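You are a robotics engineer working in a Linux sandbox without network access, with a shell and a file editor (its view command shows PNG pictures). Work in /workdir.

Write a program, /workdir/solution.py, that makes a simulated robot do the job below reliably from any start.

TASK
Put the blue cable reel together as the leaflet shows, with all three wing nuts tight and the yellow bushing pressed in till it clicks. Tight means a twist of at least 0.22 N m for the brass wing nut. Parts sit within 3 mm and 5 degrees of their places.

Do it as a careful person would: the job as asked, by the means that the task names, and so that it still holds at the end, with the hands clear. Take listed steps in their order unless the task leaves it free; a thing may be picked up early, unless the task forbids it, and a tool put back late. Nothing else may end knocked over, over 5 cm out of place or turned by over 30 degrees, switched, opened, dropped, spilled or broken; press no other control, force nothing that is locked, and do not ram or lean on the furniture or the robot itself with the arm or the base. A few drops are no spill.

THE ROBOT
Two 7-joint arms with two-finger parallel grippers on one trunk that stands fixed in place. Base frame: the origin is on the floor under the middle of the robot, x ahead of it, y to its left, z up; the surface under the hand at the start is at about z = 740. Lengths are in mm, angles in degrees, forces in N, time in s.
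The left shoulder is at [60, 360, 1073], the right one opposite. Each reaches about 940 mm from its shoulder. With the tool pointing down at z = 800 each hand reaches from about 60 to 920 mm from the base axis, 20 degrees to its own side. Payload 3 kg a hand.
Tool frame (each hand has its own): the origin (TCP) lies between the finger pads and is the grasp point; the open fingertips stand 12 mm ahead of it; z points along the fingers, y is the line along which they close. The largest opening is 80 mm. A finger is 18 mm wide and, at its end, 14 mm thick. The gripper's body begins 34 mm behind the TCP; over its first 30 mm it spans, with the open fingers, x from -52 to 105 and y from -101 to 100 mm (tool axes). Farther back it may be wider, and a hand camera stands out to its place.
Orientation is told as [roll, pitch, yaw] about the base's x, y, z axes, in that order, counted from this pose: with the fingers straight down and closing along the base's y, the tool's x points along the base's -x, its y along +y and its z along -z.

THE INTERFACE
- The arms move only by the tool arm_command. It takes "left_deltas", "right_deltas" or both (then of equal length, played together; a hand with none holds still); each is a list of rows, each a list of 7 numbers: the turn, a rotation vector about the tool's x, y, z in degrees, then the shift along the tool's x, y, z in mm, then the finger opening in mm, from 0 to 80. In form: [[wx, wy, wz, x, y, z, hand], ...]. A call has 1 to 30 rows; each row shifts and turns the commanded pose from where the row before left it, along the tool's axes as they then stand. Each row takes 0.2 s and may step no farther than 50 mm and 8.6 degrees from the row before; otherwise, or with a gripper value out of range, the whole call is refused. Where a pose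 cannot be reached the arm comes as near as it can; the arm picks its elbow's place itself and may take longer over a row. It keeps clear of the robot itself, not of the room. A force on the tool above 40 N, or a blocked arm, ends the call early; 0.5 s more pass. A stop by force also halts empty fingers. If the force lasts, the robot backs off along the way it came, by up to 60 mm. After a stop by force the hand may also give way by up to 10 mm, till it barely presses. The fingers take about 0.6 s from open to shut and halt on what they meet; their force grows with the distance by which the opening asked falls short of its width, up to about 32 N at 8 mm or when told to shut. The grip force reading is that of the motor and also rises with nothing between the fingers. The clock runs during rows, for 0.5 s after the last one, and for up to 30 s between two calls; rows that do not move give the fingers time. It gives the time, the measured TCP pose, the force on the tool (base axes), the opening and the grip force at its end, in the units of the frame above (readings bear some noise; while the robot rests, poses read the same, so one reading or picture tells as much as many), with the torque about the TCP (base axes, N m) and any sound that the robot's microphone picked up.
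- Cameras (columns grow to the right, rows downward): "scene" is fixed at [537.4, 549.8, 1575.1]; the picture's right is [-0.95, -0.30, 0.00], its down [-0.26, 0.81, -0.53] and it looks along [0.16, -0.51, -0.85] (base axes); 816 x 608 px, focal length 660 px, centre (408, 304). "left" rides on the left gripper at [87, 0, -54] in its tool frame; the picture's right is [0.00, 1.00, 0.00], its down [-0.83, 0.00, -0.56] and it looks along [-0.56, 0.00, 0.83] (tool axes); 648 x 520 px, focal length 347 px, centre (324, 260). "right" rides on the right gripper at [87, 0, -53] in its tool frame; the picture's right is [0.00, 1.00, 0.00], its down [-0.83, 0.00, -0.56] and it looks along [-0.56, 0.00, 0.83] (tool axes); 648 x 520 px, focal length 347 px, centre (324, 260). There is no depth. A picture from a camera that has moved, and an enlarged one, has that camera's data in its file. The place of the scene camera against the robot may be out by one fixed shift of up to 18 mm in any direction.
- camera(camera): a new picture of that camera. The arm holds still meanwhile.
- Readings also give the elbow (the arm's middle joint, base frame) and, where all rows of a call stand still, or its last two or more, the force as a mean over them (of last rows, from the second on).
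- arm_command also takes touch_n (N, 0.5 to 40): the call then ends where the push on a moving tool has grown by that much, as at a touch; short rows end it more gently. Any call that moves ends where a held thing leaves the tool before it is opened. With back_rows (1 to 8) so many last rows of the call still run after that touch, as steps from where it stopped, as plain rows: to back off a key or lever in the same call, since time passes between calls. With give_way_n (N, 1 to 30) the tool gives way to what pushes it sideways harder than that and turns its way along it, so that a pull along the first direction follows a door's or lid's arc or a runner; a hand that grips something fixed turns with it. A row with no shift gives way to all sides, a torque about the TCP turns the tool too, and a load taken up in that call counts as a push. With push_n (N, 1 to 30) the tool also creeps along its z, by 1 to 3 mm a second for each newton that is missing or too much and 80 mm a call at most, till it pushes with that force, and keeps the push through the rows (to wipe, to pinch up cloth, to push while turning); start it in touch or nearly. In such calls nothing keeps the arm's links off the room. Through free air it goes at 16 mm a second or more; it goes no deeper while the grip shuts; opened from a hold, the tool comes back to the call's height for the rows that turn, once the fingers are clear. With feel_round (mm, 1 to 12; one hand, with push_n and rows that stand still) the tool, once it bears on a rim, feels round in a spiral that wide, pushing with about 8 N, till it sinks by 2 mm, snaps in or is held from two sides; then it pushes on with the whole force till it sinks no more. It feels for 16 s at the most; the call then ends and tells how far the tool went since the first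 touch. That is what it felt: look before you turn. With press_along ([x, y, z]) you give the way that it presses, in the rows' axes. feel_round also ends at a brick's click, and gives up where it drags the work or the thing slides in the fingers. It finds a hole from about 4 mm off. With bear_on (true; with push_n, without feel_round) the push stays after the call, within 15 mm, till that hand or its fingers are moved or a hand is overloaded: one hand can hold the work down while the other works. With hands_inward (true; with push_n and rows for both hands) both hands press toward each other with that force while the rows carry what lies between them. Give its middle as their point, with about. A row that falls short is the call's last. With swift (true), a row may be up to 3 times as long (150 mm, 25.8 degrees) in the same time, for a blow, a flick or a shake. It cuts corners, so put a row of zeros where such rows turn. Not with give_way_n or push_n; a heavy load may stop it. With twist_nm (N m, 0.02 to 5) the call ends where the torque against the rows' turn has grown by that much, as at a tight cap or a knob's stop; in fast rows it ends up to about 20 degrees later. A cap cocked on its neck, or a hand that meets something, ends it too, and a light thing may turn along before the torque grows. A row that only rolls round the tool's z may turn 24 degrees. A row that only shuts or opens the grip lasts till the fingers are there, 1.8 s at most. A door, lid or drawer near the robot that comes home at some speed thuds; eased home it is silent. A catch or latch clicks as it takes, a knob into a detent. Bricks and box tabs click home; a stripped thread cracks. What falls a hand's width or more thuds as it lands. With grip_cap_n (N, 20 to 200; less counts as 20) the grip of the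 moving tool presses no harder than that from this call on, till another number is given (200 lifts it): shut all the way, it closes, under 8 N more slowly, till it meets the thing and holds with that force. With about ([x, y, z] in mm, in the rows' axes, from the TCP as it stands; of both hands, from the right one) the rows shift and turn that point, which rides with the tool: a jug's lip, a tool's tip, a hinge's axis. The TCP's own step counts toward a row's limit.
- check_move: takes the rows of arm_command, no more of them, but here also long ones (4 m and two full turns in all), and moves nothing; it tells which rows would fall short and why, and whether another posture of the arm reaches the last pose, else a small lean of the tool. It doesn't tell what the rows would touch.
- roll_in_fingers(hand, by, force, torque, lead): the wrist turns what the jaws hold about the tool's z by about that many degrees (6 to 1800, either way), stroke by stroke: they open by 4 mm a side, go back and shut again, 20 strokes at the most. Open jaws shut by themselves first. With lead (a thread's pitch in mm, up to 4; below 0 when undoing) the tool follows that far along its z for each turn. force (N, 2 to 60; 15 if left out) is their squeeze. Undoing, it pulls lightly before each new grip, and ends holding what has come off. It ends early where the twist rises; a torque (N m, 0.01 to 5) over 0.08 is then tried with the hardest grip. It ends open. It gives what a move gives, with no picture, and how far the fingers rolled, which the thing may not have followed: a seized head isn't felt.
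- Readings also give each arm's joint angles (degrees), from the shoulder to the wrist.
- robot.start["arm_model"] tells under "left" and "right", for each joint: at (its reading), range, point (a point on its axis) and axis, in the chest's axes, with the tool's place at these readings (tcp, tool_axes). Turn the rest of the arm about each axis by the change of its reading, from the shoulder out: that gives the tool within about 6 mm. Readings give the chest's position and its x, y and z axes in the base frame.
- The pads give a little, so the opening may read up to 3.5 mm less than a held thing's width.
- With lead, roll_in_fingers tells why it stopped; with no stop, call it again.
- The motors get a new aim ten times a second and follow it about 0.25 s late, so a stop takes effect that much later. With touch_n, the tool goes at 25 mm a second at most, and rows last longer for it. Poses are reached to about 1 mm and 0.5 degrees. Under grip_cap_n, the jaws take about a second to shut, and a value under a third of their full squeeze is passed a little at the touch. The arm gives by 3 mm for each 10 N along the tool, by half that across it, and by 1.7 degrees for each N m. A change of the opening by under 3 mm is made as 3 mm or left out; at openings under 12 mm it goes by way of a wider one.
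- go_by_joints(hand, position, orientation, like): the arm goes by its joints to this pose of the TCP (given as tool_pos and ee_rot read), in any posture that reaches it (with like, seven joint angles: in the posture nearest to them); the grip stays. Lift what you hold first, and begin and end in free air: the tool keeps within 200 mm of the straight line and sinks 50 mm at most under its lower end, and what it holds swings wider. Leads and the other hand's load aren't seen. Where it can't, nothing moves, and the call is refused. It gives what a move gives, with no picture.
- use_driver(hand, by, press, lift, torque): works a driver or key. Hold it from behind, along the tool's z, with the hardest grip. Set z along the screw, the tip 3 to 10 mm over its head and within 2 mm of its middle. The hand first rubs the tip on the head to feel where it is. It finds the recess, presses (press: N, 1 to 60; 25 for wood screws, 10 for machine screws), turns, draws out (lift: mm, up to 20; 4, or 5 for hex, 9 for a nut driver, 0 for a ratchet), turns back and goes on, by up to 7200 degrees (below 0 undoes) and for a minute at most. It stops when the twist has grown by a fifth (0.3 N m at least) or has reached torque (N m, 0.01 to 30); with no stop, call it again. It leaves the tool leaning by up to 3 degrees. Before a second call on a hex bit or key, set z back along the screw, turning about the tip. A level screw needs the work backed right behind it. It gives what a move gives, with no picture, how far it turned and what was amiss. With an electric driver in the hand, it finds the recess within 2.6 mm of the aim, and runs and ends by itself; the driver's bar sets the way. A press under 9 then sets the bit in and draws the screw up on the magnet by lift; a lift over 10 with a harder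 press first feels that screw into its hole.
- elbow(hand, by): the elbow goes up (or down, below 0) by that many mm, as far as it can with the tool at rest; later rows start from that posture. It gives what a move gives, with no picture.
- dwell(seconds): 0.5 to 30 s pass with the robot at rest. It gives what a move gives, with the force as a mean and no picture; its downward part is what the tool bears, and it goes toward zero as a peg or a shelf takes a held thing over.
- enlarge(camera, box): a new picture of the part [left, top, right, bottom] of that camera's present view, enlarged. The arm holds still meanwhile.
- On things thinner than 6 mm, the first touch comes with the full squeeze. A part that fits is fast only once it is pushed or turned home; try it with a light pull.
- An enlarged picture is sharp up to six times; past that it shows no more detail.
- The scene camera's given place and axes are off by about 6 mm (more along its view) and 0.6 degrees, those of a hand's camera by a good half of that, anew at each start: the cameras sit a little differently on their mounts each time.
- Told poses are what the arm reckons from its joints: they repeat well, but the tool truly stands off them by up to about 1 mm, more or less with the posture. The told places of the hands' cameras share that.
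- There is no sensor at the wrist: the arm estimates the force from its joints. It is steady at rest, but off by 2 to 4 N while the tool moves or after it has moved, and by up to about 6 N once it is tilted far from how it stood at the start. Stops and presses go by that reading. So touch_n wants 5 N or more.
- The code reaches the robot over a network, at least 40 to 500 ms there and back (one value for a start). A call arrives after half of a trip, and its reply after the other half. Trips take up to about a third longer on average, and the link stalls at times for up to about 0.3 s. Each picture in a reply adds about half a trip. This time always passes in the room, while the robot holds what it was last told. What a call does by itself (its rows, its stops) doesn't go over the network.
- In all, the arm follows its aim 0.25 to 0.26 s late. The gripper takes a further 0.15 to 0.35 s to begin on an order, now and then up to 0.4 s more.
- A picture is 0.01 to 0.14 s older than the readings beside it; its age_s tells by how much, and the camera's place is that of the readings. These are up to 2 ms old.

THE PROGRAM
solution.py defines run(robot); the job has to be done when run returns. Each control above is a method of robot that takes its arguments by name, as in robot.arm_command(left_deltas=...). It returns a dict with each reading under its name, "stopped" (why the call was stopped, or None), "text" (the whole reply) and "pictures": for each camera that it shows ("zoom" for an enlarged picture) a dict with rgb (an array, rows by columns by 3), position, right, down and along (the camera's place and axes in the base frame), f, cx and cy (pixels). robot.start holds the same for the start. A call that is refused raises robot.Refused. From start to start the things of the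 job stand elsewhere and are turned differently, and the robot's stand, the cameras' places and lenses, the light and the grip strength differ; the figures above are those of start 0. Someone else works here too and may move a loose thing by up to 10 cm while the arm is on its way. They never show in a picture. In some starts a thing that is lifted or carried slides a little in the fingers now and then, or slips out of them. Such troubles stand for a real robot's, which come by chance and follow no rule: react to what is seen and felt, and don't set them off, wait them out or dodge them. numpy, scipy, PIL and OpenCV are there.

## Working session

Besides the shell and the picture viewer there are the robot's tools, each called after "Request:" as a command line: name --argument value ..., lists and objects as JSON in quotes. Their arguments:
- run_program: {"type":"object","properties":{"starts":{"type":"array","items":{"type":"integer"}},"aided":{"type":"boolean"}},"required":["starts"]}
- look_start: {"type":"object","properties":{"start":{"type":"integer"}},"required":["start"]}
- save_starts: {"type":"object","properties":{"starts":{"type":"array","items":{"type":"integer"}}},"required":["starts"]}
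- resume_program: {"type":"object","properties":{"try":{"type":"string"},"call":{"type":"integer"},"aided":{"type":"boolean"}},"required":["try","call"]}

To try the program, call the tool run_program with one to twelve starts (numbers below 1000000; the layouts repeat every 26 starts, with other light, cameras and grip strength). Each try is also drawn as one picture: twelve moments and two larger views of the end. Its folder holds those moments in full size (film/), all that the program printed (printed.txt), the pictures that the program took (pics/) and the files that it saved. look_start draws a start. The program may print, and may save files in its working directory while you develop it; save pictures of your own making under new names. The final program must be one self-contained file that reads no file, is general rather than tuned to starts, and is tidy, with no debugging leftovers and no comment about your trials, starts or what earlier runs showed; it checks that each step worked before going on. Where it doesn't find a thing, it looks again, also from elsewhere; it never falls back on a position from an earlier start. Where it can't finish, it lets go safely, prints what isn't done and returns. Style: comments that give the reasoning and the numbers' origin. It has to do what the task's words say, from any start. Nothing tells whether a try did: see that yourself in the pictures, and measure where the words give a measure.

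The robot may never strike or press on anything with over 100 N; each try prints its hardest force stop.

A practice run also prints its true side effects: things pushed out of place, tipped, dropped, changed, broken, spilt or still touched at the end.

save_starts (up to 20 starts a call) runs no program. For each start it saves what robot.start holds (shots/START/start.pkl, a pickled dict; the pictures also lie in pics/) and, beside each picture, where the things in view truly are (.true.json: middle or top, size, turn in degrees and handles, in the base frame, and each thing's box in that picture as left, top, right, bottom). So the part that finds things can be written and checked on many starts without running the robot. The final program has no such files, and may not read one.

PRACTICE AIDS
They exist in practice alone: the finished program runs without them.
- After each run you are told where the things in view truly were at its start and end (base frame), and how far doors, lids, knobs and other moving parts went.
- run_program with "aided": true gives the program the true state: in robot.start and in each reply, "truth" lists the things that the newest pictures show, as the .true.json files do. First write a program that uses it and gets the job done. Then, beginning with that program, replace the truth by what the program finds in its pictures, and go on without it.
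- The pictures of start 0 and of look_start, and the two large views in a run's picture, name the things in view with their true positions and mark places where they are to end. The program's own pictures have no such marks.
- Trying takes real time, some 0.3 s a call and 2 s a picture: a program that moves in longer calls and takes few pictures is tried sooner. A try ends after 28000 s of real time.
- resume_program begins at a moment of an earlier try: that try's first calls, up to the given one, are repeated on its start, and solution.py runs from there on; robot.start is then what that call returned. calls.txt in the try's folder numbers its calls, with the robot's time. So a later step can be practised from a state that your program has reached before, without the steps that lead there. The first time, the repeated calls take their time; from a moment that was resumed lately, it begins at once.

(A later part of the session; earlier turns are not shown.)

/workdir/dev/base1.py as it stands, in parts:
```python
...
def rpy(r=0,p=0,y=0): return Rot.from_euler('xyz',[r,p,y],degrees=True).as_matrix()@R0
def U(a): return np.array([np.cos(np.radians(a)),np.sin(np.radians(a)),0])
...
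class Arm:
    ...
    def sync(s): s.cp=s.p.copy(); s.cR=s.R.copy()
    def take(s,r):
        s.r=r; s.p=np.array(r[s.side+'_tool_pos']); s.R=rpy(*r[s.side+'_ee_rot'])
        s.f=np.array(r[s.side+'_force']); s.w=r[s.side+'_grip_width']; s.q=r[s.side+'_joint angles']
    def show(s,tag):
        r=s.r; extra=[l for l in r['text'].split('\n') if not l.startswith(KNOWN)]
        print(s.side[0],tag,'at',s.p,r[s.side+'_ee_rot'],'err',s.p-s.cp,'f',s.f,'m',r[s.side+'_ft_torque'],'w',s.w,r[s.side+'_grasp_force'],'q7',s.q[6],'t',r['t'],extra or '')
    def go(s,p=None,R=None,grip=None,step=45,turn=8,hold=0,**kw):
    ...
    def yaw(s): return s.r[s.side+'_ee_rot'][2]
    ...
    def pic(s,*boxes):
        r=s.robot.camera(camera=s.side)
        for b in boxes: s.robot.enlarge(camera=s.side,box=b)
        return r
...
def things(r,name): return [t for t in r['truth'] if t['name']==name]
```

```bash
cd /workdir; grep -v "^r go\|^[rl] back" runs/016_start0/printed.txt | sed 's/err \[[^]]*\]//; s/the torque grew by the amount asked; the commanded pose is now the measured one/TWIST/' | cut -c1-260
```

```text
{'name': 'lower reel flange', 'centre': [669.0, -1.0, 801.0], 'size': [240.0, 240.0, 122.0], 'yaw': -100.0, 'tilt': 0, 'foot_top_z': [740.0, 862.0]} [{'name': 'upper reel flange', 'centre': [669.0, -1.0, 851.0], 'size': [240.0, 240.0, 31.0], 'yaw': -98.0, 'til
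{'name': 'brass wing nut', 'centre': [585.0, -278.0, 749.0], 'size': [34.0, 15.0, 19.0], 'yaw': -113.0, 'tilt': 0, 'foot_top_z': [740.0, 759.0]}
r turn at [659.3 -53.8 872.2] [0.1, 0.0, -60.5]  f [ 0.6 -0.9  3.7] m [0.19, 0.04, 0.15] w 13.6 32.5 q7 82.4 t 234.4 
r turn at [659.3 -54.9 871.3] [0.3, 0.2, -60.2]  f [ 1.4 -0.7  2.2] m [-0.32, 0.01, 0.08] w 13.6 32.6 q7 81.5 t 244.1 
r turn at [659.2 -54.8 871. ] [0.1, -0.2, -60.2]  f [-0.5 -0.1  3.6] m [-0.24, -0.1, 0.18] w 13.6 31.9 q7 81.7 t 253.5 
l go at [696.5 155.8 960. ] [0.1, -37.9, -100.3]  f [ 1.4 -2.   0.7] m [0.22, 0.0, -0.08] w 0.0 21.5 q7 -114.1 t 263.4 
l go at [686.4  97.9 879.9] [0.1, -37.9, -100.1]  f [ 0.6 -0.6  0.7] m [0.33, -0.12, 0.17] w 0.0 21.2 q7 -115.6 t 265.0 
l go at [687.4  97.5 865.6] [0.1, -37.9, -100.0]  f [ 2.2 -0.9  1.4] m [0.23, -0.08, 0.12] w 0.0 21.6 q7 -116.4 t 267.2 ["stopped in row 8 (left hand): the force on the tool changed by as much as was asked; the commanded pose now lies on the row's line, as far
l bear at [687.2  97.5 865.4] [0.3, -38.0, -100.2]  f [ 1.1 -0.4  9.8] m [0.29, -0.01, 0.13] w 0.0 21.6 q7 -116.6 t 269.2 
r turn at [659.4 -54.6 869.8] [-0.1, 0.4, -60.0]  f [ 0.2 -0.4  1.2] m [-0.03, -0.16, 0.06] w 14.0 31.9 q7 80.9 t 272.7 
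r turn at [659.4 -54.8 870.4] [0.1, -0.2, -59.9]  f [ 0.3 -1.4  0.5] m [-0.04, -0.09, 0.04] w 13.6 32.4 q7 80.4 t 282.4 
   TRUE [([659.0, -55.0, 864.0], 121.0)] [([669.0, -1.0, 801.0], -100.0), ([669.0, -1.0, 852.0], -99.0)] other [1.2, -1.1, 9.7] [687.5, 97.4, 865.3]
r turn at [659.2 -55.  869.6] [0.2, 0.0, -60.0]  f [ 1.5 -1.1  1.3] m [-0.29, -0.06, 0.05] w 13.6 31.9 q7 79.6 t 292.7 
r turn at [660.  -54.8 869.2] [0.0, 0.1, -60.6]  f [ 3.1 -1.1  0. ] m [-0.13, 0.03, 0.1] w 13.6 31.7 q7 79.0 t 304.3 
r turn at [659.1 -54.5 868.9] [-0.1, 0.4, -60.0]  f [0.6 0.  0.6] m [-0.05, -0.13, 0.09] w 13.6 31.7 q7 77.6 t 315.6 
r turn at [658.7 -55.1 867.7] [0.0, 0.1, -60.1]  f [-0.4 -2.4  0. ] m [-0.2, 0.01, 0.24] w 13.6 31.7 q7 76.5 t 325.3 
r turn at [659.3 -55.4 867.7] [0.1, 0.0, -60.3]  f [ 0.5 -0.9  0.6] m [-0.25, -0.17, 0.14] w 13.6 32.4 q7 76.2 t 335.4 
r turn at [659.1 -54.9 868. ] [0.2, 0.0, -59.7]  f [-3.3  0.6  0.3] m [-0.04, -0.15, 0.08] w 13.6 31.6 q7 74.8 t 350.2 
   TRUE [([659.0, -55.0, 861.0], 123.0)] [([669.0, -2.0, 801.0], -100.0), ([668.0, -1.0, 852.0], -99.0)] other [1.3, -1.4, 9.8] [687.3, 97.4, 865.3]
r turn at [659.  -54.4 868.2] [0.0, -0.1, 14.3]  f [1.6 0.7 0.4] m [-0.12, 0.11, 0.12] w 12.9 32.0 q7 6.3 t 363.8 ['stopped in row 19 (right hand): TWIST']
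r probe at [658.9 -54.5 868.2] [0.0, -0.1, 8.5]  f [1.6 1.6 0.4] m [-0.31, 0.01, 0.13] w 12.9 32.6 q7 11.6 t 365.4 
r turn at [658.5 -54.4 868. ] [0.1, 0.0, -35.8]  f [ 0.4  2.  -1.3] m [-0.15, -0.02, 0.12] w 12.9 32.4 q7 52.3 t 369.1 ['stopped in row 10 (right hand): TWIST']
r probe at [658.3 -54.3 868.1] [0.2, 0.0, -41.6]  f [1.  0.5 1.1] m [0.08, 0.1, 0.1] w 12.9 32.1 q7 57.6 t 370.7 
r turn at [658.4 -54.2 868. ] [0.2, 0.0, -59.9]  f [0.9 0.8 0.4] m [-0.14, 0.02, 0.18] w 12.9 32.1 q7 74.4 t 372.2 
   TRUE [([659.0, -55.0, 860.0], -33.0)] [([668.0, -2.0, 801.0], -100.0), ([667.0, -2.0, 851.0], -100.0)] other [2.2, -2.5, 9.6] [687.2, 96.2, 865.6]
r turn at [659.6 -54.  868.2] [0.0, 0.2, 109.3]  f [2.9 2.1 0. ] m [-0.17, 0.02, 0.08] w 13.3 31.9 q7 -80.5 t 380.3 ['stopped in row 4 (right hand): TWIST']
r probe at [659.6 -53.9 868.1] [0.0, 0.2, 103.5]  f [ 1.5  1.2 -0.6] m [-0.07, -0.12, 0.01] w 13.3 32.1 q7 -75.1 t 381.9 
   TRUE [([659.0, -54.0, 860.0], -49.0)] [([669.0, -1.0, 801.0], -100.0), ([667.0, -2.0, 851.0], -100.0)] other [2.3, -1.6, 9.9] [687.4, 96.9, 865.5]
r more at [659.6 -53.9 868.1] [0.0, 0.2, 100.6]  f [0.5 0.4 0. ] m [-0.09, -0.26, 0.09] w 13.3 31.5 q7 -72.5 t 383.8 
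r more at [659.5 -53.9 868.1] [0.0, 0.1, 97.5]  f [1.4 1.  0.6] m [-0.05, -0.18, 0.19] w 13.3 33.1 q7 -69.7 t 385.3 
r more at [659.5 -53.9 868.1] [0.0, 0.1, 94.6]  f [ 1.6  0.9 -0.5] m [0.0, -0.18, 0.25] w 13.3 32.1 q7 -67.0 t 386.8 
   TRUE [([659.0, -54.0, 860.0], -56.0)] [([669.0, -1.0, 801.0], -100.0), ([667.0, -2.0, 851.0], -100.0)] other [2.7, -3.0, 9.7] [687.2, 96.2, 865.4]
r more at [658.8 -54.1 867.9] [0.0, 0.1, 92.2]  f [-1.7  1.9 -0.3] m [-0.07, -0.04, 0.65] w 13.6 32.4 q7 -64.8 t 388.8 
r more at [658.8 -54.  867.9] [0.0, 0.1, 88.4]  f [-1.9  1.6  0.1] m [-0.02, 0.12, 0.17] w 13.3 31.3 q7 -61.3 t 390.3 
r more at [658.9 -54.  867.9] [0.0, 0.1, 85.4]  f [-2.9  0.8 -0.4] m [0.03, -0.01, 0.17] w 13.3 32.5 q7 -58.6 t 391.8 
   TRUE [([659.0, -54.0, 860.0], -66.0)] [([668.0, -1.0, 801.0], -100.0), ([667.0, -2.0, 851.0], -100.0)] other [3.3, -2.6, 9.7] [687.4, 96.5, 865.4]
r more at [659.1 -54.1 867.9] [0.1, 0.0, 82.5]  f [-2.1  2.4  0.9] m [-0.08, 0.05, 0.18] w 13.3 32.4 q7 -56.0 t 393.7 
r more at [659.1 -54.1 867.9] [0.0, 0.1, 79.4]  f [-1.3  3.4  0.5] m [0.03, -0.07, 0.14] w 12.9 31.7 q7 -53.0 t 395.3 
r more at [659.1 -54.1 867.8] [0.1, 0.1, 76.5]  f [-0.1  3.4 -0.2] m [-0.14, -0.15, 0.2] w 12.9 32.0 q7 -50.4 t 396.8 
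   TRUE [([659.0, -54.0, 860.0], -76.0)] [([668.0, -1.0, 801.0], -100.0), ([667.0, -2.0, 851.0], -100.0)] other [3.4, -2.7, 9.8] [687.5, 96.6, 865.4]
r more at [659.1 -54.1 867.8] [0.0, 0.0, 73.4]  f [ 0.1  3.5 -0.3] m [0.01, -0.01, 0.19] w 13.3 32.0 q7 -47.7 t 398.8 
r more at [659.1 -54.2 867.8] [-0.1, 0.1, 70.6]  f [-0.9  4.1  0.8] m [-0.09, -0.19, 0.32] w 12.9 32.0 q7 -44.9 t 400.3 
r more at [659.  -54.2 867.8] [0.0, 0.0, 67.8]  f [0.6 1.5 0.1] m [-0.07, -0.02, 0.35] w 12.9 32.3 q7 -42.5 t 401.8 
   TRUE [([659.0, -54.0, 860.0], -84.0)] [([668.0, -1.0, 801.0], -100.0), ([667.0, -1.0, 851.0], -100.0)] other [4.1, -2.1, 9.4] [688.1, 96.9, 865.5]
r more at [659.1 -54.1 867.8] [0.0, 0.0, 64.9]  f [-2.7 -2.4  1.9] m [0.02, 0.14, 0.36] w 12.9 31.7 q7 -39.8 t 403.7 
r more at [659.1 -54.1 867.8] [0.0, 0.1, 62.0]  f [-2.3 -0.9  0.8] m [-0.02, -0.05, 0.49] w 13.3 31.9 q7 -37.2 t 405.3 
r more at [659.1 -54.1 867.8] [0.1, 0.1, 58.8]  f [-1.8  0.6  0.5] m [-0.07, 0.07, 0.35] w 13.3 31.9 q7 -34.3 t 406.8 
   TRUE [([659.0, -54.0, 860.0], -92.0)] [([668.0, -1.0, 801.0], -100.0), ([668.0, -1.0, 851.0], -100.0)] other [4.4, -1.7, 9.4] [687.9, 97.3, 865.6]
r more at [659.1 -54.1 867.8] [0.1, 0.1, 55.7]  f [-3.9  2.3 -0.6] m [-0.17, -0.03, 0.37] w 13.3 31.9 q7 -31.4 t 408.7 
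r more at [659.1 -54.1 867.8] [0.2, 0.1, 53.0]  f [ 0.7  3.3 -0.5] m [-0.08, 0.08, 0.46] w 13.3 31.8 q7 -29.0 t 410.3 
r more at [659.1 -54.2 867.8] [0.0, 0.3, 50.4]  f [-3.8  0.3  0.2] m [0.0, -0.05, 0.65] w 13.6 31.9 q7 -26.4 t 411.8 
   TRUE [([659.0, -54.0, 860.0], -99.0)] [([668.0, -1.0, 801.0], -100.0), ([667.0, -2.0, 851.0], -100.0)] other [3.9, -2.2, 9.0] [687.4, 96.7, 865.6]
r more at [659.  -54.1 867.8] [-0.2, 0.0, 46.9]  f [-0.5  0.6  0.1] m [0.03, -0.09, 0.4] w 13.6 31.5 q7 -23.1 t 413.7 
r more at [659.  -54.1 867.8] [-0.1, 0.1, 44.0]  f [-2.5  0.4  0.8] m [0.07, 0.09, 0.4] w 13.6 31.5 q7 -20.5 t 415.3 
r more at [659.1 -54.1 867.7] [0.0, 0.2, 40.6]  f [-2.   1.   0.5] m [-0.03, 0.12, 0.3] w 13.3 32.2 q7 -17.5 t 416.8 
   TRUE [([659.0, -54.0, 860.0], -110.0)] [([668.0, -1.0, 801.0], -100.0), ([667.0, -2.0, 851.0], -100.0)] other [2.7, -1.8, 11.2] [687.7, 96.2, 865.5]
r more at [659.1 -54.1 867.7] [0.1, 0.2, 37.9]  f [-3.5  1.3  2.6] m [-0.02, 0.06, 0.28] w 13.3 32.1 q7 -15.1 t 418.7 
r more at [659.2 -54.1 867.7] [0.1, 0.2, 34.7]  f [-2.2  1.5  0. ] m [0.01, 0.05, 0.21] w 13.3 32.6 q7 -12.1 t 420.3 
r more at [659.2 -54.1 867.7] [0.0, 0.1, 31.7]  f [-0.6  2.   0.6] m [-0.04, 0.12, 0.23] w 13.3 32.3 q7 -9.3 t 421.8 
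   TRUE [([659.0, -54.0, 860.0], -120.0)] [([668.0, -1.0, 801.0], -100.0), ([668.0, -2.0, 851.0], -100.0)] other [3.4, -2.1, 8.9] [687.9, 96.3, 865.5]
r more at [659.1 -54.2 867.7] [0.0, 0.1, 28.7]  f [-0.3  0.9  1.2] m [-0.2, 0.06, 0.19] w 13.3 31.8 q7 -6.7 t 423.7 
r more at [659.1 -54.1 867.7] [-0.1, 0.1, 25.8]  f [ 0.4  2.5 -0.9] m [-0.45, -0.08, 0.38] w 13.3 32.1 q7 -3.8 t 425.3 
r more at [659.1 -54.1 867.7] [0.0, 0.2, 23.0]  f [-2.3 -1.1 -0.4] m [-0.13, 0.03, 0.5] w 13.3 31.5 q7 -1.3 t 426.8 
   TRUE [([659.0, -54.0, 860.0], -127.0)] [([668.0, -1.0, 801.0], -100.0), ([668.0, -2.0, 851.0], -100.0)] other [3.0, -1.4, 10.8] [688.1, 96.8, 865.7]
r more at [659.1 -54.2 867.7] [0.0, 0.1, 19.9]  f [ 0.5  3.6 -0.1] m [-0.11, 0.12, 0.37] w 13.3 32.0 q7 1.5 t 428.7 
r more at [659.1 -54.2 867.6] [0.1, 0.2, 17.1]  f [-3.2  1.3  1.1] m [0.01, 0.22, 0.34] w 13.3 32.2 q7 3.1 t 430.3 
r more at [659.1 -54.2 867.6] [0.0, 0.2, 14.0]  f [ 0.3  2.5 -0.1] m [0.05, 0.14, 0.43] w 13.3 32.1 q7 6.1 t 431.8 
   TRUE [([659.0, -54.0, 860.0], -137.0)] [([668.0, -1.0, 801.0], -100.0), ([668.0, -2.0, 851.0], -100.0)] other [5.4, -1.9, 10.4] [688.1, 96.9, 865.8]
r more at [659.1 -54.2 867.6] [0.1, 0.3, 10.9]  f [-3.   1.2 -0.2] m [0.08, -0.05, 0.46] w 13.3 31.8 q7 8.8 t 433.7 
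r more at [659.1 -54.1 867.6] [-0.2, 0.0, 8.5]  f [-3.4  3.6 -0.4] m [-0.24, 0.05, 0.7] w 13.6 31.9 q7 11.3 t 435.2 
r more at [659.  -54.1 867.6] [-0.1, 0.1, 5.9]  f [-1.   1.1 -1. ] m [0.2, -0.02, 0.98] w 14.0 32.5 q7 13.6 t 436.8 
   TRUE [([659.0, -54.0, 860.0], -142.0)] [([668.0, -1.0, 801.0], -100.0), ([668.0, -2.0, 851.0], -100.0)] other [5.6, -2.1, 9.6] [687.9, 96.7, 865.7]
r more at [659.  -54.1 867.6] [-0.1, 0.3, 3.3]  f [-4.2  2.   0.7] m [-0.18, -0.04, 1.07] w 14.3 32.1 q7 15.9 t 438.7 
r more at [658.7 -53.9 867.6] [-0.1, 0.3, 0.2]  f [-2.7  0.9  0. ] m [-0.08, 0.04, 1.09] w 15.4 31.9 q7 18.8 t 440.2 
r more at [658.6 -53.9 867.6] [-0.2, 0.3, -3.8]  f [-3.4  2.4 -0.2] m [-0.12, 0.15, 0.51] w 14.0 32.0 q7 22.5 t 441.8 
   TRUE [([658.0, -54.0, 860.0], -153.0)] [([668.0, -1.0, 801.0], -100.0), ([667.0, -2.0, 851.0], -100.0)] other [4.1, -2.8, 10.7] [688.0, 96.2, 865.8]
r more at [658.6 -53.9 867.5] [-0.2, 0.1, -6.6]  f [-4.2  2.3  1. ] m [0.02, 0.02, 0.55] w 13.6 32.0 q7 25.2 t 443.7 
r more at [658.6 -53.9 867.5] [-0.2, 0.1, -10.2]  f [-3.7  1.8 -0.2] m [0.03, -0.07, 0.41] w 13.6 31.8 q7 28.4 t 445.2 
r more at [658.7 -53.9 867.5] [-0.2, 0.2, -13.1]  f [-4.1  1.6 -0.3] m [-0.02, 0.08, 0.42] w 13.6 32.3 q7 31.1 t 446.8 
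   TRUE [([658.0, -54.0, 860.0], -163.0)] [([668.0, -1.0, 801.0], -100.0), ([668.0, -2.0, 851.0], -100.0)] other [5.4, -3.0, 10.3] [688.4, 96.3, 865.8]
r more at [658.7 -54.  867.5] [-0.2, 0.2, -15.9]  f [-3.5  3.8  1.2] m [-0.21, 0.16, 0.41] w 13.6 32.1 q7 33.7 t 448.7 
r more at [658.7 -54.  867.5] [-0.2, 0.2, -18.9]  f [-4.6  2.4  1.8] m [-0.13, 0.08, 0.39] w 13.6 32.4 q7 36.4 t 450.2 
r more at [658.7 -54.  867.5] [-0.2, 0.1, -21.9]  f [-3.5  2.3  1.3] m [-0.14, -0.03, 0.39] w 13.6 32.1 q7 39.1 t 451.8 
   TRUE [([658.0, -54.0, 860.0], -171.0)] [([668.0, -1.0, 801.0], -100.0), ([668.0, -2.0, 851.0], -100.0)] other [5.5, -2.8, 10.7] [688.5, 96.4, 865.7]
r more at [658.7 -54.  867.5] [-0.2, 0.1, -24.8]  f [-4.5  1.6  1.3] m [-0.01, 0.13, 0.41] w 13.6 32.2 q7 41.8 t 453.7 
r more at [658.7 -54.1 867.4] [-0.2, 0.2, -27.9]  f [-5.2  1.6  1.9] m [0.0, -0.03, 0.5] w 13.6 32.1 q7 44.6 t 455.2 
r more at [658.8 -54.1 867.4] [-0.2, 0.2, -30.7]  f [-5.2  1.5  1.7] m [0.01, 0.2, 0.5] w 13.6 32.2 q7 47.2 t 456.8 
   TRUE [([658.0, -54.0, 860.0], 180.0)] [([668.0, -1.0, 801.0], -100.0), ([668.0, -2.0, 851.0], -100.0)] other [5.7, -2.7, 10.4] [688.6, 96.6, 865.7]
r more at [658.8 -54.1 867.4] [-0.2, 0.2, -33.5]  f [-4.4  1.1 -0.6] m [0.03, 0.02, 0.61] w 13.6 32.5 q7 49.7 t 458.7 
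r more at [658.7 -54.1 867.4] [-0.4, -0.1, -36.4]  f [-3.8  1.4 -0.7] m [0.09, 0.09, 0.9] w 14.0 32.0 q7 52.7 t 460.2 
r more at [658.7 -54.1 867.4] [-0.1, 0.1, -38.9]  f [-2.8  2.3  0.6] m [-0.06, 0.27, 1.1] w 14.3 31.8 q7 54.7 t 461.9 
   TRUE [([658.0, -54.0, 860.0], 174.0)] [([668.0, -1.0, 801.0], -100.0), ([668.0, -2.0, 851.0], -100.0)] other [5.6, -2.1, 10.4] [688.7, 96.8, 865.7]
r more at [658.5 -53.8 867.2] [-0.3, -0.1, -41.6]  f [-4.   0.8  0.3] m [0.17, 0.05, 1.25] w 15.4 32.0 q7 57.4 t 463.8 
r more at [658.7 -53.9 867.3] [-0.1, 0.0, -44.6]  f [-3.3  1.1 -0.8] m [0.08, -0.1, 1.35] w 16.4 32.3 q7 59.9 t 465.3 
r more at [658.2 -53.8 867.3] [-0.1, 0.0, -47.5]  f [-6.5  0.6  0.1] m [0.07, -0.13, 1.43] w 17.5 32.3 q7 62.6 t 466.9 
   TRUE [([657.0, -54.0, 860.0], 172.0)] [([667.0, -1.0, 801.0], -101.0), ([667.0, -2.0, 851.0], -101.0)] other [6.0, -2.6, 10.3] [688.7, 96.7, 865.7]
r more at [657.4 -53.5 867.3] [-0.2, 0.0, -50.5]  f [-6.   1.2  1.1] m [0.06, -0.27, 1.47] w 18.5 32.1 q7 65.4 t 468.7 
r more at [657.2 -53.4 867.3] [-0.1, 0.1, -53.2]  f [-4.1  0.3  0. ] m [0.13, 0.4, 1.47] w 19.6 32.3 q7 67.8 t 470.3 
r more at [657.4 -54.  867.3] [-0.4, 0.1, -57.7]  f [-5.   1.4  0.4] m [-0.07, 0.29, 0.66] w 15.4 32.4 q7 72.0 t 471.8 
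   TRUE [([656.0, -53.0, 860.0], 156.0)] [([667.0, 0.0, 801.0], -102.0), ([666.0, -1.0, 851.0], -102.0)] other [7.0, -2.7, 10.1] [689.2, 96.9, 865.8]
r more at [657.3 -54.  867.3] [-0.5, 0.1, -60.8]  f [-7.   1.5 -1.7] m [-0.04, 0.04, 0.61] w 15.0 32.2 q7 74.9 t 473.7 
r more at [657.3 -54.3 867.1] [-0.4, 0.0, -63.8]  f [-6.3  1.1 -0.1] m [-0.17, 0.01, 0.71] w 15.0 31.7 q7 77.6 t 475.3 
r more at [657.2 -54.3 867. ] [-0.4, 0.0, -66.6]  f [-7.   0.3 -0.3] m [-0.09, 0.19, 0.7] w 15.0 31.3 q7 80.2 t 476.8 
   TRUE [([656.0, -53.0, 860.0], 147.0)] [([667.0, 0.0, 801.0], -101.0), ([666.0, -1.0, 851.0], -101.0)] other [6.8, -2.5, 10.0] [689.2, 96.9, 865.8]
r more at [657.2 -54.4 867. ] [-0.4, 0.0, -69.8]  f [-7.   1.6  0.8] m [-0.05, 0.31, 0.68] w 15.0 32.6 q7 83.1 t 478.7 
r more at [657.8 -54.4 867. ] [-0.4, 0.0, -72.7]  f [-7.1  1.7  1. ] m [-0.23, 0.17, 0.85] w 15.0 32.1 q7 85.7 t 480.3 
r more at [657.8 -54.5 867. ] [-0.4, 0.0, -75.7]  f [-6.7  0.8 -0.9] m [-0.13, 0.22, 0.82] w 15.0 32.3 q7 88.4 t 481.8 
   TRUE [([657.0, -54.0, 860.0], 138.0)] [([667.0, -1.0, 801.0], -101.0), ([667.0, -1.0, 851.0], -101.0)] other [7.3, -2.4, 9.9] [689.3, 97.0, 865.8]
   TRUE [([657.0, -54.0, 860.0], 138.0)] [([667.0, -1.0, 801.0], -101.0), ([667.0, -1.0, 851.0], -101.0)] other [7.3, -2.4, 9.9] [689.3, 97.0, 865.8]
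r open at [657.5 -54.4 867.1] [-0.5, 0.0, -75.8]  f [0.  0.3 0.7] m [-0.01, -0.04, 0.21] w 25.5 0.2 q7 88.6 t 484.7 
   TRUE [([657.0, -53.0, 860.0], 138.0)] [([667.0, 0.0, 801.0], -101.0), ([667.0, -1.0, 851.0], -101.0)] other [6.3, -2.1, 10.4] [689.1, 97.0, 865.8]
l go at [686.7 127.8 919.5] [-0.4, -38.1, -99.7]  f [ 2.5 -2.   0.2] m [0.36, -0.05, -0.18] w 0.0 21.9 q7 -114.6 t 487.4 
```

```bash
cd /workdir; cat dev/base1.py - > solution.py <<'EOF'
def run(robot):
    L=Arm(robot,'left'); A=Arm(robot,'right'); A.grip=60
    A.go(A.cp+[0,0,40]); r=A.pic(); t=things(r,'lower reel flange')[0]; print(t, things(r,'upper reel flange'))
    c=np.array(t['centre']); c[2]=0; a=t['yaw']
    def cmd(A,rows,tag,**kw):
        r=robot.arm_command(**{A.side+'_deltas':rows},**kw); A.take(r); A.show(tag); return r
    def hold(B,ang):
        u=U(ang); R=Rot.from_rotvec(np.radians(38)*np.cross([0,0,1],u)).as_matrix()@rpy(0,0,ang-180 if ang>0 else ang+180)
        p=c+88*u
        B.go(p+60*u+[0,0,960],R,grip=0); B.go(p+[0,0,880],hold=1); r=B.go(p+[0,0,850],step=3,touch_n=6)
        d=list(map(float,B.R.T@[0,0,-1.]))
        cmd(B,[[0,0,0,0,0,0,0]]*6,'bear',push_n=10,bear_on=True,press_along=d); B.sync()
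    def nut(A,B,ang,n,ny,rod,y0,mode):
        def tr():
            r=robot.camera(camera=A.side); print('   TRUE',[(t['centre'],t['yaw']) for t in things(r,'brass wing nut') if np.hypot(*(t['centre']-rod)[:2])<25],[(t['centre'],t['yaw']) for t in things(r,'lower reel flange')+things(r,'upper reel flange')],'other',A.r[B.side+'_force'],A.r[B.side+'_tool_pos'])
        A.go(n+[0,0,950],rpy(0,0,ny),grip=30)
        while True:
            A.go(n+[0,0,790],rpy(0,0,ny),hold=2); r=A.pic()
            near=[t for t in things(r,'brass wing nut') if np.hypot(*(t['centre']-n)[:2])<2]
            if near: break
            A.go(n+[0,0,950]); r=A.pic(); t=min(things(r,'brass wing nut'),key=lambda t:np.hypot(*(t['centre']-n)[:2])); print(t); n=np.array(t['centre']); n[2]=0; ny=t['yaw']+180
        A.go(n+[0,0,755.5],step=10,hold=2); A.go(grip=0)
        if A.w<10: return
        A.go(n+[0,0,920],hold=2)
        A.go(rod+[0,0,920],rpy(0,0,y0)); A.go(rod+[0,0,882],hold=2)
        A.go(rod+[0,0,860],step=2,touch_n=5)
        if A.p[2]<866: return
        z0=A.p[2]
        for k in range(18):
            if k==3: hold(B,ang); robot.camera(camera='scene')
            j=0
            while A.yaw()>y0-177:
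                left=A.yaw()-y0+180; n=int(np.ceil(left/15))
                if k<3: r=cmd(A,[[0,0,left/n,0,0,0,0]]*n,'turn',push_n=3,twist_nm=0.4)
                elif k<10: r=cmd(A,[[0,0,left/n,0,0,.5/n,0]]*min(n,30),'turn',twist_nm=0.4)
                else:
                    r=cmd(A,[[0,0,min(left,9)/3,0,0,0,0]]*3+[[0,0,0,0,0,0,0]]*2,'more%d'%k); print('      other',r[B.side+'_force'],r.get(B.side+'_mean force'),[x for x in r if 'mean' in x]); j+=1
                    if j%5==0: tr()
                    if 'crack' in r['text'] or j>25: break
                if 'reach' in r['text']: return
            A.sync(); A.aimR=A.cR
            if k==0: z0=A.p[2]
            z=max(z0-.4*(k+1),z0-4.5); d=A.R.T@(rod+[0,0,z]-A.p); back=y0-A.yaw()
            if k>=10: cmd(A,[[0,0,0,0,0,0,24]]*3,'open')
            cmd(A,[[0,0,0,0,0,0,24]]*3+[[0,0,0,d[0],d[1],-22,24]]+[[0,0,-back/8,0,0,0,24]]*8+[[0,0,0,0,0,0,24]],'back')
            if 'crack' in r['text'] or j>25: break
            A.sync(); A.aimR=A.cR; A.grip=24
            A.go(rod+[0,0,z],rpy(0,0,y0),step=12,hold=1); A.go(grip=0)
            if A.w<10: return
        tr()
    nut(A,L,a+180,np.array([648.,-346,0]),72,c+54*U(a),120,1)
    L.go(L.cp+[0,30,60])
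EOF
```

```text
(no output)
```

Request:
resume_program --try "runs/007_start0" --call 129 --aided true

```text
start 0: the program ran to its end; ended at 521 s after 174 calls; force stops 0; side effects: none; picture: runs/017_start0/film.png
truly, at the start (base frame, mm): lower reel flange middle [765.0, 8.0, 801.0], turned -101.0 degrees; barrel stave middle [698.0, 344.0, 795.0], turned -73.0 degrees; barrel stave middle [759.0, 362.0, 795.0], turned -73.0 degrees; barrel stave middle [819.0, 381.0, 795.0], turned -73.0 degrees; barrel stave middle [729.0, 244.0, 795.0], turned -73.0 degrees; barrel stave middle [789.0, 263.0, 795.0], turned -73.0 degrees; barrel stave middle [849.0, 281.0, 795.0], turned -73.0 degrees; axle tube middle [620.0, 215.0, 785.0], turned -95.0 degrees; upper reel flange middle [829.0, -282.0, 755.0], turned -84.0 degrees; axle bushing middle [652.0, -250.0, 751.0], turned -75.0 degrees; brass wing nut middle [578.0, 243.0, 749.0], turned -91.0 degrees; brass wing nut middle [566.0, 371.0, 749.0], turned -105.0 degrees; brass wing nut middle [648.0, -346.0, 749.0], turned -108.0 degrees; stave comb middle [775.0, 313.0, 752.0], turned -73.0 degrees
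truly, at the end (base frame, mm): lower reel flange middle [687.0, 0.0, 801.0], turned -92.0 degrees; barrel stave middle [722.0, 58.0, 795.0], turned -31.0 degrees; barrel stave middle [656.0, 60.0, 795.0], turned 28.0 degrees; upper reel flange middle [688.0, 0.0, 851.0], turned -92.0 degrees; brass wing nut middle [578.0, 243.0, 749.0], turned -91.0 degrees; brass wing nut middle [566.0, 371.0, 749.0], turned -105.0 degrees; brass wing nut middle [685.0, -54.0, 860.0], turned 103.0 degrees; stave comb middle [775.0, 313.0, 752.0], turned -73.0 degrees; leaflet middle [1115.0, 14.0, 873.0], turned -87.0 degrees
0.04, 0.07] w 0.0 25.1 q7 24.1 t 500.3 
      other [3.6, -3.2, 10.1] [3.56, -3.19, 10.1] ['left_mean force', 'right_mean force']
   TRUE [([679.0, -54.0, 860.0], 99.0)] [([683.0, 0.0, 801.0], -95.0), ([685.0, -1.0, 851.0], -94.0)] other [3.6, -3.2, 10.1] [686.8, 86.8, 865.7]
r more13 at [659.2 -53.6 867.1] [0.3, -0.3, -15.7] err [-0.2  0.4 -0.5] f [-0.4  0.8 -0.2] m [-0.04, -0.11, 0.01] w 0.0 25.2 q7 32.3 t 502.4 
      other [3.6, -3.2, 10.1] [3.46, -3.12, 10.17] ['left_mean force', 'right_mean force']
r more13 at [658.9 -53.8 866.8] [0.4, -0.3, -24.8] err [-0.5  0.2 -0.8] f [ 0.3  1.5 -0.1] m [-0.12, -0.06, 0.07] w 0.0 25.1 q7 40.6 t 504.2 
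      other [3.3, -3.1, 10.2] [3.33, -3.06, 10.16] ['left_mean force', 'right_mean force']
r more13 at [659.3 -53.4 867.5] [0.4, -0.3, -33.8] err [-0.1  0.6 -0.1] f [ 0.6  1.1 -1.2] m [-0.03, 0.06, 0.04] w 0.0 25.1 q7 49.0 t 505.9 
      other [3.3, -3.0, 10.1] [3.42, -3.09, 10.09] ['left_mean force', 'right_mean force']
r more13 at [659.3 -51.5 867.9] [0.4, 0.0, -42.6] err [-0.1  2.5  0.3] f [-0.9  3.4  1.9] m [0.03, 0.01, 0.08] w 0.0 24.8 q7 57.0 t 507.6 
      other [3.5, -3.1, 9.9] [3.7, -3.1, 9.93] ['left_mean force', 'right_mean force']
r more13 at [659.2 -49.7 867.8] [0.3, 0.1, -51.7] err [-0.2  4.3  0.2] f [-0.2  5.7 -1. ] m [0.15, -0.08, 0.14] w 0.0 25.0 q7 65.5 t 509.4 
      other [3.6, -3.4, 10.1] [3.58, -3.4, 10.05] ['left_mean force', 'right_mean force']
   TRUE [([679.0, -54.0, 860.0], 99.0)] [([683.0, 0.0, 801.0], -95.0), ([685.0, -1.0, 851.0], -94.0)] other [3.6, -3.4, 10.1] [686.8, 86.9, 865.6]
r more13 at [658.7 -49.1 868. ] [0.4, 0.5, -59.8] err [-0.7  4.9  0.4] f [-0.8  8.3 -0.2] m [0.05, -0.15, 0.31] w 0.0 24.7 q7 72.8 t 511.5 
      other [3.0, -5.2, 10.5] [2.87, -5.17, 10.56] ['left_mean force', 'right_mean force']
r open at [658.3 -49.2 868. ] [0.4, 0.6, -59.9] err [-0.4 -0.1  0. ] f [-1.6 -1.8  0. ] m [0.05, -0.15, 0.11] w 23.8 0.0 q7 72.9 t 513.7 
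r back at [660.3 -59.  889.5] [-0.4, 0.1, 119.8] err [ 1.6 -9.9 21.5] f [0.1 0.2 1.2] m [-0.01, -0.04, 0.13] w 24.1 0.0 q7 -91.1 t 517.1 
r go at [660.2 -54.9 871.6] [-0.3, 0.0, 119.6] err [ 0.6 -0.7  3.9] f [-2.3 -4.7 10.1] m [-0.05, -0.13, 0.16] w 23.1 0.1 q7 -91.2 t 518.5 
r go at [659.8 -54.  867.5] [0.2, 0.0, 120.1] err [-0.   0.4 -1.6] f [ 0.4  0.4 -0.1] m [-0.11, 0.1, 0.13] w 0.0 23.8 q7 -91.6 t 520.0 
l go at [683.7 115.9 919.6] [0.0, -38.1, -99.9] err [-1.2 -0.3 -6.1] f [ 1.4 -1.7  0.3] m [0.41, -0.11, 0.04] w 0.0 21.8 q7 -114.0 t 521.1
```

```bash
cd /workdir; grep -v "^r go\|^[rl] back\|  other" runs/017_start0/printed.txt | sed 's/err \[[^]]*\]//; s/the torque grew by the amount asked; the commanded pose is now the measured one/TWIST/; s/ q7.* t / t /' | awk '{ if ($2 ~ /^more/) { match($0,/\] \[[^]]*\]/); y=substr($0,RSTART,RLENGTH); match($0,/m \[.*/); print $2, y, substr($0,RSTART) } else print }' | cut -c1-190; grep "  other" runs/017_start0/printed.txt | head -3
```

```text
{'name': 'lower reel flange', 'centre': [669.0, -1.0, 801.0], 'size': [240.0, 240.0, 122.0], 'yaw': -100.0, 'tilt': 0, 'foot_top_z': [740.0, 862.0]} [{'name': 'upper reel flange', 'centre': 
{'name': 'brass wing nut', 'centre': [585.0, -278.0, 749.0], 'size': [34.0, 15.0, 19.0], 'yaw': -113.0, 'tilt': 0, 'foot_top_z': [740.0, 759.0]}
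r turn at [659.3 -53.8 872.2] [0.0, 0.0, -60.2]  f [-0.3  1.8  1.5] m [0.07, 0.0, 0.21] w 13.6 32.0 t 234.6 
r turn at [659.4 -54.8 871.7] [0.1, 0.1, -60.4]  f [ 1.2 -1.6  4. ] m [-0.2, 0.02, 0.08] w 13.6 32.3 t 244.2 
r turn at [659.3 -54.7 870.4] [0.1, 0.0, -59.8]  f [ 0.9 -2.2  2.4] m [-0.07, -0.03, 0.15] w 13.6 31.9 t 253.6 
l go at [694.5 144.  960.2] [0.1, -38.1, -100.3]  f [ 1.8 -1.2  0.2] m [0.1, 0.06, -0.08] w 0.0 21.5 t 263.5 
l go at [684.5  86.4 879.8] [0.0, -38.0, -100.0]  f [ 0.9 -1.2  0.7] m [0.28, -0.09, 0.1] w 0.0 22.2 t 265.1 
l go at [684.2  86.1 865.6] [0.0, -38.0, -99.9]  f [ 1.7 -1.2  1.7] m [0.19, -0.14, 0.17] w 0.0 21.7 t 267.2 ["stopped in row 7 (left hand): the force on the tool changed by as much as was a
l bear at [684.9  86.2 865.7] [0.2, -38.1, -100.1]  f [ 1.1 -0.4  8.7] m [0.21, -0.11, 0.15] w 0.0 21.6 t 269.1 
r turn at [659.1 -54.3 869.7] [0.1, 0.0, -59.9]  f [ 1.8  1.1 -0.1] m [0.01, -0.02, 0.03] w 14.0 32.1 t 273.4 
r turn at [659.8 -55.3 869.7] [0.0, 0.0, -60.3]  f [-0.8 -3.1  0.9] m [-0.03, 0.06, 0.18] w 13.6 32.0 t 284.2 
r turn at [659.  -54.8 869.5] [0.0, 0.1, -59.9]  f [ 1.4 -1.5 -0.2] m [-0.14, -0.03, 0.25] w 13.6 32.1 t 294.3 
r turn at [659.4 -54.2 870. ] [-0.1, 0.4, -59.9]  f [-2.4  3.2  0.4] m [-0.1, -0.1, 0.03] w 13.6 32.2 t 304.8 
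r turn at [659.5 -54.8 868.2] [0.2, -0.2, -60.3]  f [ 1.5 -1.4  2.1] m [-0.09, 0.06, 0.07] w 13.6 32.0 t 314.6 
r turn at [660.  -54.7 868.3] [0.2, 0.0, -60.6]  f [ 2.  -0.9  1.8] m [-0.26, 0.15, 0.13] w 13.6 32.0 t 324.2 
r turn at [659.4 -55.1 867.6] [0.2, 0.2, -60.3]  f [ 1.3 -1.6  0.9] m [-0.17, 0.02, 0.14] w 13.6 32.1 t 333.9 
more10 ] [0.0, 0.2, 110.8] m [-0.06, -0.06, 0.28] w 13.6 31.8 t 342.2 
more10 ] [0.0, 0.2, 101.6] m [-0.05, -0.09, 0.21] w 13.6 31.8 t 343.9 
more10 ] [0.0, 0.3, 93.0] m [0.04, -0.06, 0.14] w 13.6 32.2 t 345.7 
more10 ] [0.0, 0.3, 84.1] m [-0.05, -0.02, 0.14] w 13.6 32.2 t 347.4 
more10 ] [-0.2, 0.1, 74.8] m [-0.07, -0.04, 0.15] w 13.6 32.2 t 349.2 
   TRUE [([659.0, -55.0, 861.0], -107.0)] [([669.0, -1.0, 801.0], -100.0), ([669.0, -1.0, 851.0], -100.0)] other [2.2, -1.3, 10.1] [685.3, 86.6, 865.4]
more10 ] [-0.2, 0.1, 66.0] m [0.0, -0.03, 0.24] w 13.6 32.5 t 351.3 
more10 ] [-0.1, 0.2, 56.8] m [-0.14, 0.0, 0.27] w 13.6 31.9 t 353.0 
more10 ] [-0.2, 0.2, 47.9] m [-0.09, -0.08, 0.05] w 13.6 31.8 t 354.8 
more10 ] [-0.2, 0.2, 38.7] m [-0.24, -0.02, 0.08] w 13.6 32.1 t 356.5 
more10 ] [-0.3, -0.1, 30.0] m [0.0, 0.13, 0.14] w 13.6 32.0 t 358.2 
   TRUE [([659.0, -55.0, 861.0], -152.0)] [([669.0, -1.0, 801.0], -100.0), ([669.0, -1.0, 851.0], -100.0)] other [0.6, -1.3, 10.6] [685.3, 86.5, 865.4]
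more10 ] [-0.2, -0.2, 21.0] m [0.04, 0.07, 0.12] w 13.6 32.2 t 360.4 
more10 ] [-0.2, -0.2, 12.1] m [-0.08, 0.0, 0.07] w 13.6 32.3 t 362.1 
more10 ] [-0.2, -0.2, 2.7] m [-0.14, -0.02, 0.16] w 13.6 32.0 t 363.8 
more10 ] [-0.2, -0.2, -6.0] m [-0.27, -0.1, 0.06] w 13.6 32.0 t 365.6 
more10 ] [-0.2, -0.2, -15.2] m [-0.03, -0.16, 0.15] w 13.6 31.9 t 367.3 
   TRUE [([659.0, -55.0, 861.0], 163.0)] [([669.0, -1.0, 801.0], -100.0), ([669.0, -2.0, 851.0], -100.0)] other [1.0, -1.6, 10.6] [685.6, 86.5, 865.4]
more10 ] [-0.2, -0.2, -24.0] m [0.04, -0.07, 0.1] w 13.6 31.9 t 369.4 
more10 ] [-0.2, -0.2, -33.1] m [-0.11, 0.11, 0.08] w 13.6 32.4 t 371.2 
more10 ] [-0.1, -0.2, -42.1] m [0.05, -0.04, 0.1] w 13.6 32.0 t 372.9 
more10 ] [-0.1, -0.2, -50.9] m [-0.23, 0.07, 0.1] w 13.6 32.4 t 374.6 
more10 ] [-0.1, -0.1, -59.9] m [-0.13, 0.05, 0.08] w 13.6 32.1 t 376.4 
   TRUE [([659.0, -55.0, 861.0], 119.0)] [([669.0, -1.0, 801.0], -100.0), ([669.0, -2.0, 851.0], -100.0)] other [1.0, -1.6, 10.7] [685.6, 86.5, 865.4]
r open at [659.1 -54.2 867.4] [-0.1, -0.1, -60.4]  f [ 0.  -0.3 -0.2] m [-0.03, 0.11, 0.11] w 23.8 0.0 t 378.3 
more11 ] [0.1, -0.2, 111.1] m [0.0, 0.04, 0.03] w 13.6 32.4 t 386.2 
more11 ] [0.1, -0.3, 102.0] m [-0.18, -0.07, 0.01] w 13.6 31.5 t 387.9 
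more11 ] [0.1, -0.3, 93.2] m [-0.1, 0.07, -0.07] w 13.6 32.2 t 389.6 
more11 ] [0.3, -0.2, 83.9] m [-0.01, -0.03, 0.04] w 13.6 32.4 t 391.4 
more11 ] [0.3, -0.2, 75.0] m [-0.03, -0.02, 0.15] w 13.6 31.8 t 393.1 
   TRUE [([659.0, -55.0, 861.0], 73.0)] [([669.0, -2.0, 801.0], -100.0), ([669.0, -2.0, 851.0], -100.0)] other [1.1, -2.1, 10.5] [685.6, 86.4, 865.3]
more11 ] [0.3, -0.2, 66.0] m [-0.06, -0.12, 0.11] w 13.6 32.1 t 395.2 
more11 ] [0.2, -0.1, 57.2] m [-0.21, -0.01, 0.11] w 13.6 31.9 t 397.0 
more11 ] [0.2, -0.1, 48.2] m [-0.01, -0.11, 0.17] w 13.6 32.2 t 398.7 
more11 ] [0.3, 0.2, 38.9] m [0.01, 0.03, 0.12] w 13.6 32.2 t 400.5 
more11 ] [0.3, 0.1, 30.1] m [-0.2, 0.14, -0.02] w 13.6 32.1 t 402.2 
   TRUE [([659.0, -55.0, 860.0], 28.0)] [([669.0, -2.0, 801.0], -100.0), ([669.0, -2.0, 851.0], -100.0)] other [1.1, -2.0, 10.3] [685.7, 86.4, 865.4]
more11 ] [0.3, 0.1, 21.1] m [-0.17, 0.2, -0.02] w 13.6 32.4 t 404.3 
more11 ] [0.3, 0.1, 12.2] m [-0.11, -0.06, 0.08] w 13.6 32.5 t 406.1 
more11 ] [0.3, 0.1, 2.9] m [0.0, -0.23, 0.31] w 13.6 32.4 t 407.8 
more11 ] [0.3, 0.5, -5.8] m [0.07, -0.19, 0.05] w 13.6 32.5 t 409.5 
more11 ] [0.0, 0.2, -15.0] m [-0.02, -0.09, 0.18] w 13.6 31.9 t 411.3 
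   TRUE [([659.0, -55.0, 860.0], -17.0)] [([669.0, -2.0, 801.0], -100.0), ([669.0, -2.0, 851.0], -100.0)] other [1.3, -2.0, 10.2] [685.8, 86.4, 865.4]
more11 ] [0.1, 0.3, -23.8] m [-0.04, -0.07, 0.1] w 13.6 31.9 t 413.4 
more11 ] [0.1, 0.3, -33.0] m [-0.03, -0.04, 0.16] w 13.6 31.6 t 415.9 
more11 ] [0.1, 0.3, -41.9] m [-0.17, -0.08, 0.16] w 13.6 32.0 t 417.6 
more11 ] [0.1, 0.3, -50.8] m [-0.13, -0.08, 0.03] w 13.6 31.7 t 419.4 
more11 ] [-0.3, 0.4, -60.1] m [-0.2, -0.03, -0.04] w 13.3 31.4 t 421.1 
   TRUE [([659.0, -55.0, 860.0], -44.0)] [([669.0, -2.0, 801.0], -100.0), ([669.0, -2.0, 851.0], -100.0)] other [1.8, -2.4, 10.2] [685.9, 86.2, 865.4]
r open at [659.3 -54.1 867.9] [-0.3, 0.4, -60.1]  f [ 0.8  1.3 -0.2] m [-0.19, 0.07, 0.01] w 24.1 0.1 t 424.0 
more12 ] [0.4, 0.0, 111.4] m [-0.04, 0.11, 0.34] w 12.9 31.6 t 431.8 
more12 ] [0.2, 0.0, 102.0] m [-0.07, -0.07, 0.32] w 13.3 31.8 t 433.5 
more12 ] [0.2, 0.0, 93.3] m [-0.09, -0.01, 0.26] w 13.3 32.1 t 435.2 
more12 ] [0.2, 0.0, 84.4] m [-0.14, -0.1, 0.22] w 13.3 32.1 t 437.0 
more12 ] [0.2, 0.0, 75.2] m [-0.15, 0.01, 0.2] w 13.3 32.0 t 438.7 
   TRUE [([659.0, -54.0, 860.0], -77.0)] [([669.0, -1.0, 801.0], -100.0), ([669.0, -2.0, 851.0], -100.0)] other [2.0, -2.6, 9.6] [685.4, 85.5, 865.6]
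more12 ] [0.3, 0.0, 66.5] m [-0.26, -0.22, 0.3] w 13.3 31.6 t 440.8 
more12 ] [0.3, 0.0, 57.6] m [-0.07, -0.1, 0.36] w 13.3 31.8 t 442.6 
more12 ] [0.2, 0.0, 48.5] m [-0.14, -0.14, 0.5] w 13.6 31.8 t 444.3 
more12 ] [0.1, 0.0, 39.2] m [-0.08, 0.02, 0.4] w 13.3 32.2 t 446.1 
more12 ] [0.2, 0.0, 30.1] m [0.01, 0.15, 0.31] w 13.3 32.0 t 447.8 
   TRUE [([659.0, -54.0, 860.0], -121.0)] [([669.0, -1.0, 801.0], -100.0), ([669.0, -2.0, 851.0], -100.0)] other [2.4, -2.5, 9.6] [686.1, 85.7, 865.7]
more12 ] [0.1, -0.1, 21.6] m [0.06, -0.05, 0.53] w 13.3 32.1 t 449.9 
more12 ] [0.1, 0.0, 12.8] m [0.04, -0.09, 0.59] w 13.6 31.9 t 451.6 
more12 ] [0.0, 0.2, 3.6] m [-0.14, -0.09, 0.35] w 13.6 32.1 t 453.4 
more12 ] [0.0, 0.3, -5.5] m [0.19, -0.13, 0.52] w 13.6 32.0 t 455.1 
more12 ] [-0.1, 0.4, -14.3] m [-0.13, 0.01, 0.49] w 13.6 32.1 t 456.9 
   TRUE [([659.0, -54.0, 860.0], -164.0)] [([668.0, -1.0, 801.0], -101.0), ([669.0, -2.0, 851.0], -100.0)] other [4.7, -3.1, 9.1] [686.6, 86.0, 865.8]
more12 ] [-0.2, 0.4, -23.2] m [-0.05, 0.06, 0.56] w 13.6 31.6 t 459.0 
more12 ] [-0.3, 0.3, -32.3] m [-0.01, 0.09, 0.6] w 14.0 32.2 t 460.7 
more12 ] [-0.1, 0.3, -40.8] m [-0.13, 0.23, 0.76] w 14.0 32.3 t 462.4 
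more12 ] [-0.2, 0.3, -49.9] m [-0.04, 0.14, 0.65] w 14.0 31.7 t 464.2 
more12 ] [-0.3, 0.4, -58.6] m [-0.02, 0.13, 0.97] w 14.0 31.7 t 465.9 
   TRUE [([658.0, -54.0, 860.0], 154.0)] [([668.0, 0.0, 801.0], -101.0), ([669.0, -2.0, 851.0], -100.0)] other [4.2, -2.5, 9.7] [686.8, 86.2, 865.7]
r open at [658.4 -53.5 867.9] [-0.3, 0.4, -58.7]  f [0.5 0.  0. ] m [-0.12, -0.04, 0.11] w 23.8 0.0 t 468.5 
more13 ] [0.1, -0.1, 111.9] m [0.01, -0.16, 0.71] w 14.3 31.7 t 476.3 
more13 ] [-0.1, -0.4, 103.6] m [0.11, 0.08, 1.04] w 15.4 31.4 t 478.1 
more13 ] [0.2, -0.4, 94.0] m [0.01, -0.02, 0.72] w 15.0 32.1 t 479.8 
more13 ] [0.2, -0.4, 85.5] m [-0.14, 0.02, 0.72] w 15.4 31.9 t 481.6 
more13 ] [0.2, -0.3, 76.2] m [-0.31, -0.05, 0.79] w 15.4 31.8 t 483.3 
   TRUE [([658.0, -53.0, 860.0], 111.0)] [([668.0, 0.0, 801.0], -101.0), ([669.0, -1.0, 851.0], -101.0)] other [5.1, -2.9, 9.0] [687.1, 86.3, 865.7]
more13 ] [0.2, -0.3, 67.3] m [-0.09, 0.1, 0.84] w 15.7 31.4 t 485.4 
more13 ] [0.3, -0.3, 58.9] m [-0.17, 0.13, 1.13] w 16.1 31.9 t 487.1 
more13 ] [0.2, -0.1, 50.5] m [0.07, -0.05, 1.54] w 18.5 31.9 t 488.9 
more13 ] [0.2, 0.0, 39.5] m [-0.02, 0.23, 0.61] w 20.3 32.5 t 490.6 
more13 ] [0.5, -0.1, 30.6] m [-0.23, 0.02, 0.53] w 21.3 32.6 t 492.4 
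   TRUE [([661.0, -50.0, 860.0], 91.0)] [([673.0, 3.0, 801.0], -102.0), ([674.0, 2.0, 851.0], -102.0)] other [5.5, 2.0, 11.2] [688.7, 89.1, 865.8]
more13 ] [0.2, 0.3, 21.5] m [0.05, 0.05, 0.51] w 22.4 32.4 t 494.5 
more13 ] [0.6, -0.1, 12.0] m [0.01, 0.07, 0.35] w 22.4 32.0 t 496.2 
more13 ] [0.3, -0.1, 2.8] m [0.03, 0.09, 0.12] w 9.4 32.2 t 498.0 
more13 ] [0.2, -0.3, 2.2] m [0.13, -0.21, 0.07] w 0.0 25.1 t 498.6 ['stopped in row 1 (right hand): the held thing left the tool; the commanded pose is now the measured one']
more13 ] [0.2, -0.3, -6.7] m [-0.1, 0.04, 0.07] w 0.0 25.1 t 500.3 
   TRUE [([679.0, -54.0, 860.0], 99.0)] [([683.0, 0.0, 801.0], -95.0), ([685.0, -1.0, 851.0], -94.0)] other [3.6, -3.2, 10.1] [686.8, 86.8, 865.7]
more13 ] [0.3, -0.3, -15.7] m [-0.04, -0.11, 0.01] w 0.0 25.2 t 502.4 
more13 ] [0.4, -0.3, -24.8] m [-0.12, -0.06, 0.07] w 0.0 25.1 t 504.2 
more13 ] [0.4, -0.3, -33.8] m [-0.03, 0.06, 0.04] w 0.0 25.1 t 505.9 
more13 ] [0.4, 0.0, -42.6] m [0.03, 0.01, 0.08] w 0.0 24.8 t 507.6 
more13 ] [0.3, 0.1, -51.7] m [0.15, -0.08, 0.14] w 0.0 25.0 t 509.4 
   TRUE [([679.0, -54.0, 860.0], 99.0)] [([683.0, 0.0, 801.0], -95.0), ([685.0, -1.0, 851.0], -94.0)] other [3.6, -3.4, 10.1] [686.8, 86.9, 865.6]
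more13 ] [0.4, 0.5, -59.8] m [0.05, -0.15, 0.31] w 0.0 24.7 t 511.5 
r open at [658.3 -49.2 868. ] [0.4, 0.6, -59.9]  f [-1.6 -1.8  0. ] m [0.05, -0.15, 0.11] w 23.8 0.0 t 513.7 
l go at [683.7 115.9 919.6] [0.0, -38.1, -99.9]  f [ 1.4 -1.7  0.3] m [0.41, -0.11, 0.04] w 0.0 21.8 t 521.1 
      other [2.5, -1.0, 10.4] [1.88, -1.52, 9.73] ['left_mean force', 'right_mean force']
      other [2.3, -1.3, 10.4] [2.3, -1.22, 10.33] ['left_mean force', 'right_mean force']
      other [2.2, -1.1, 10.2] [2.28, -1.1, 10.22] ['left_mean force', 'right_mean force']
```

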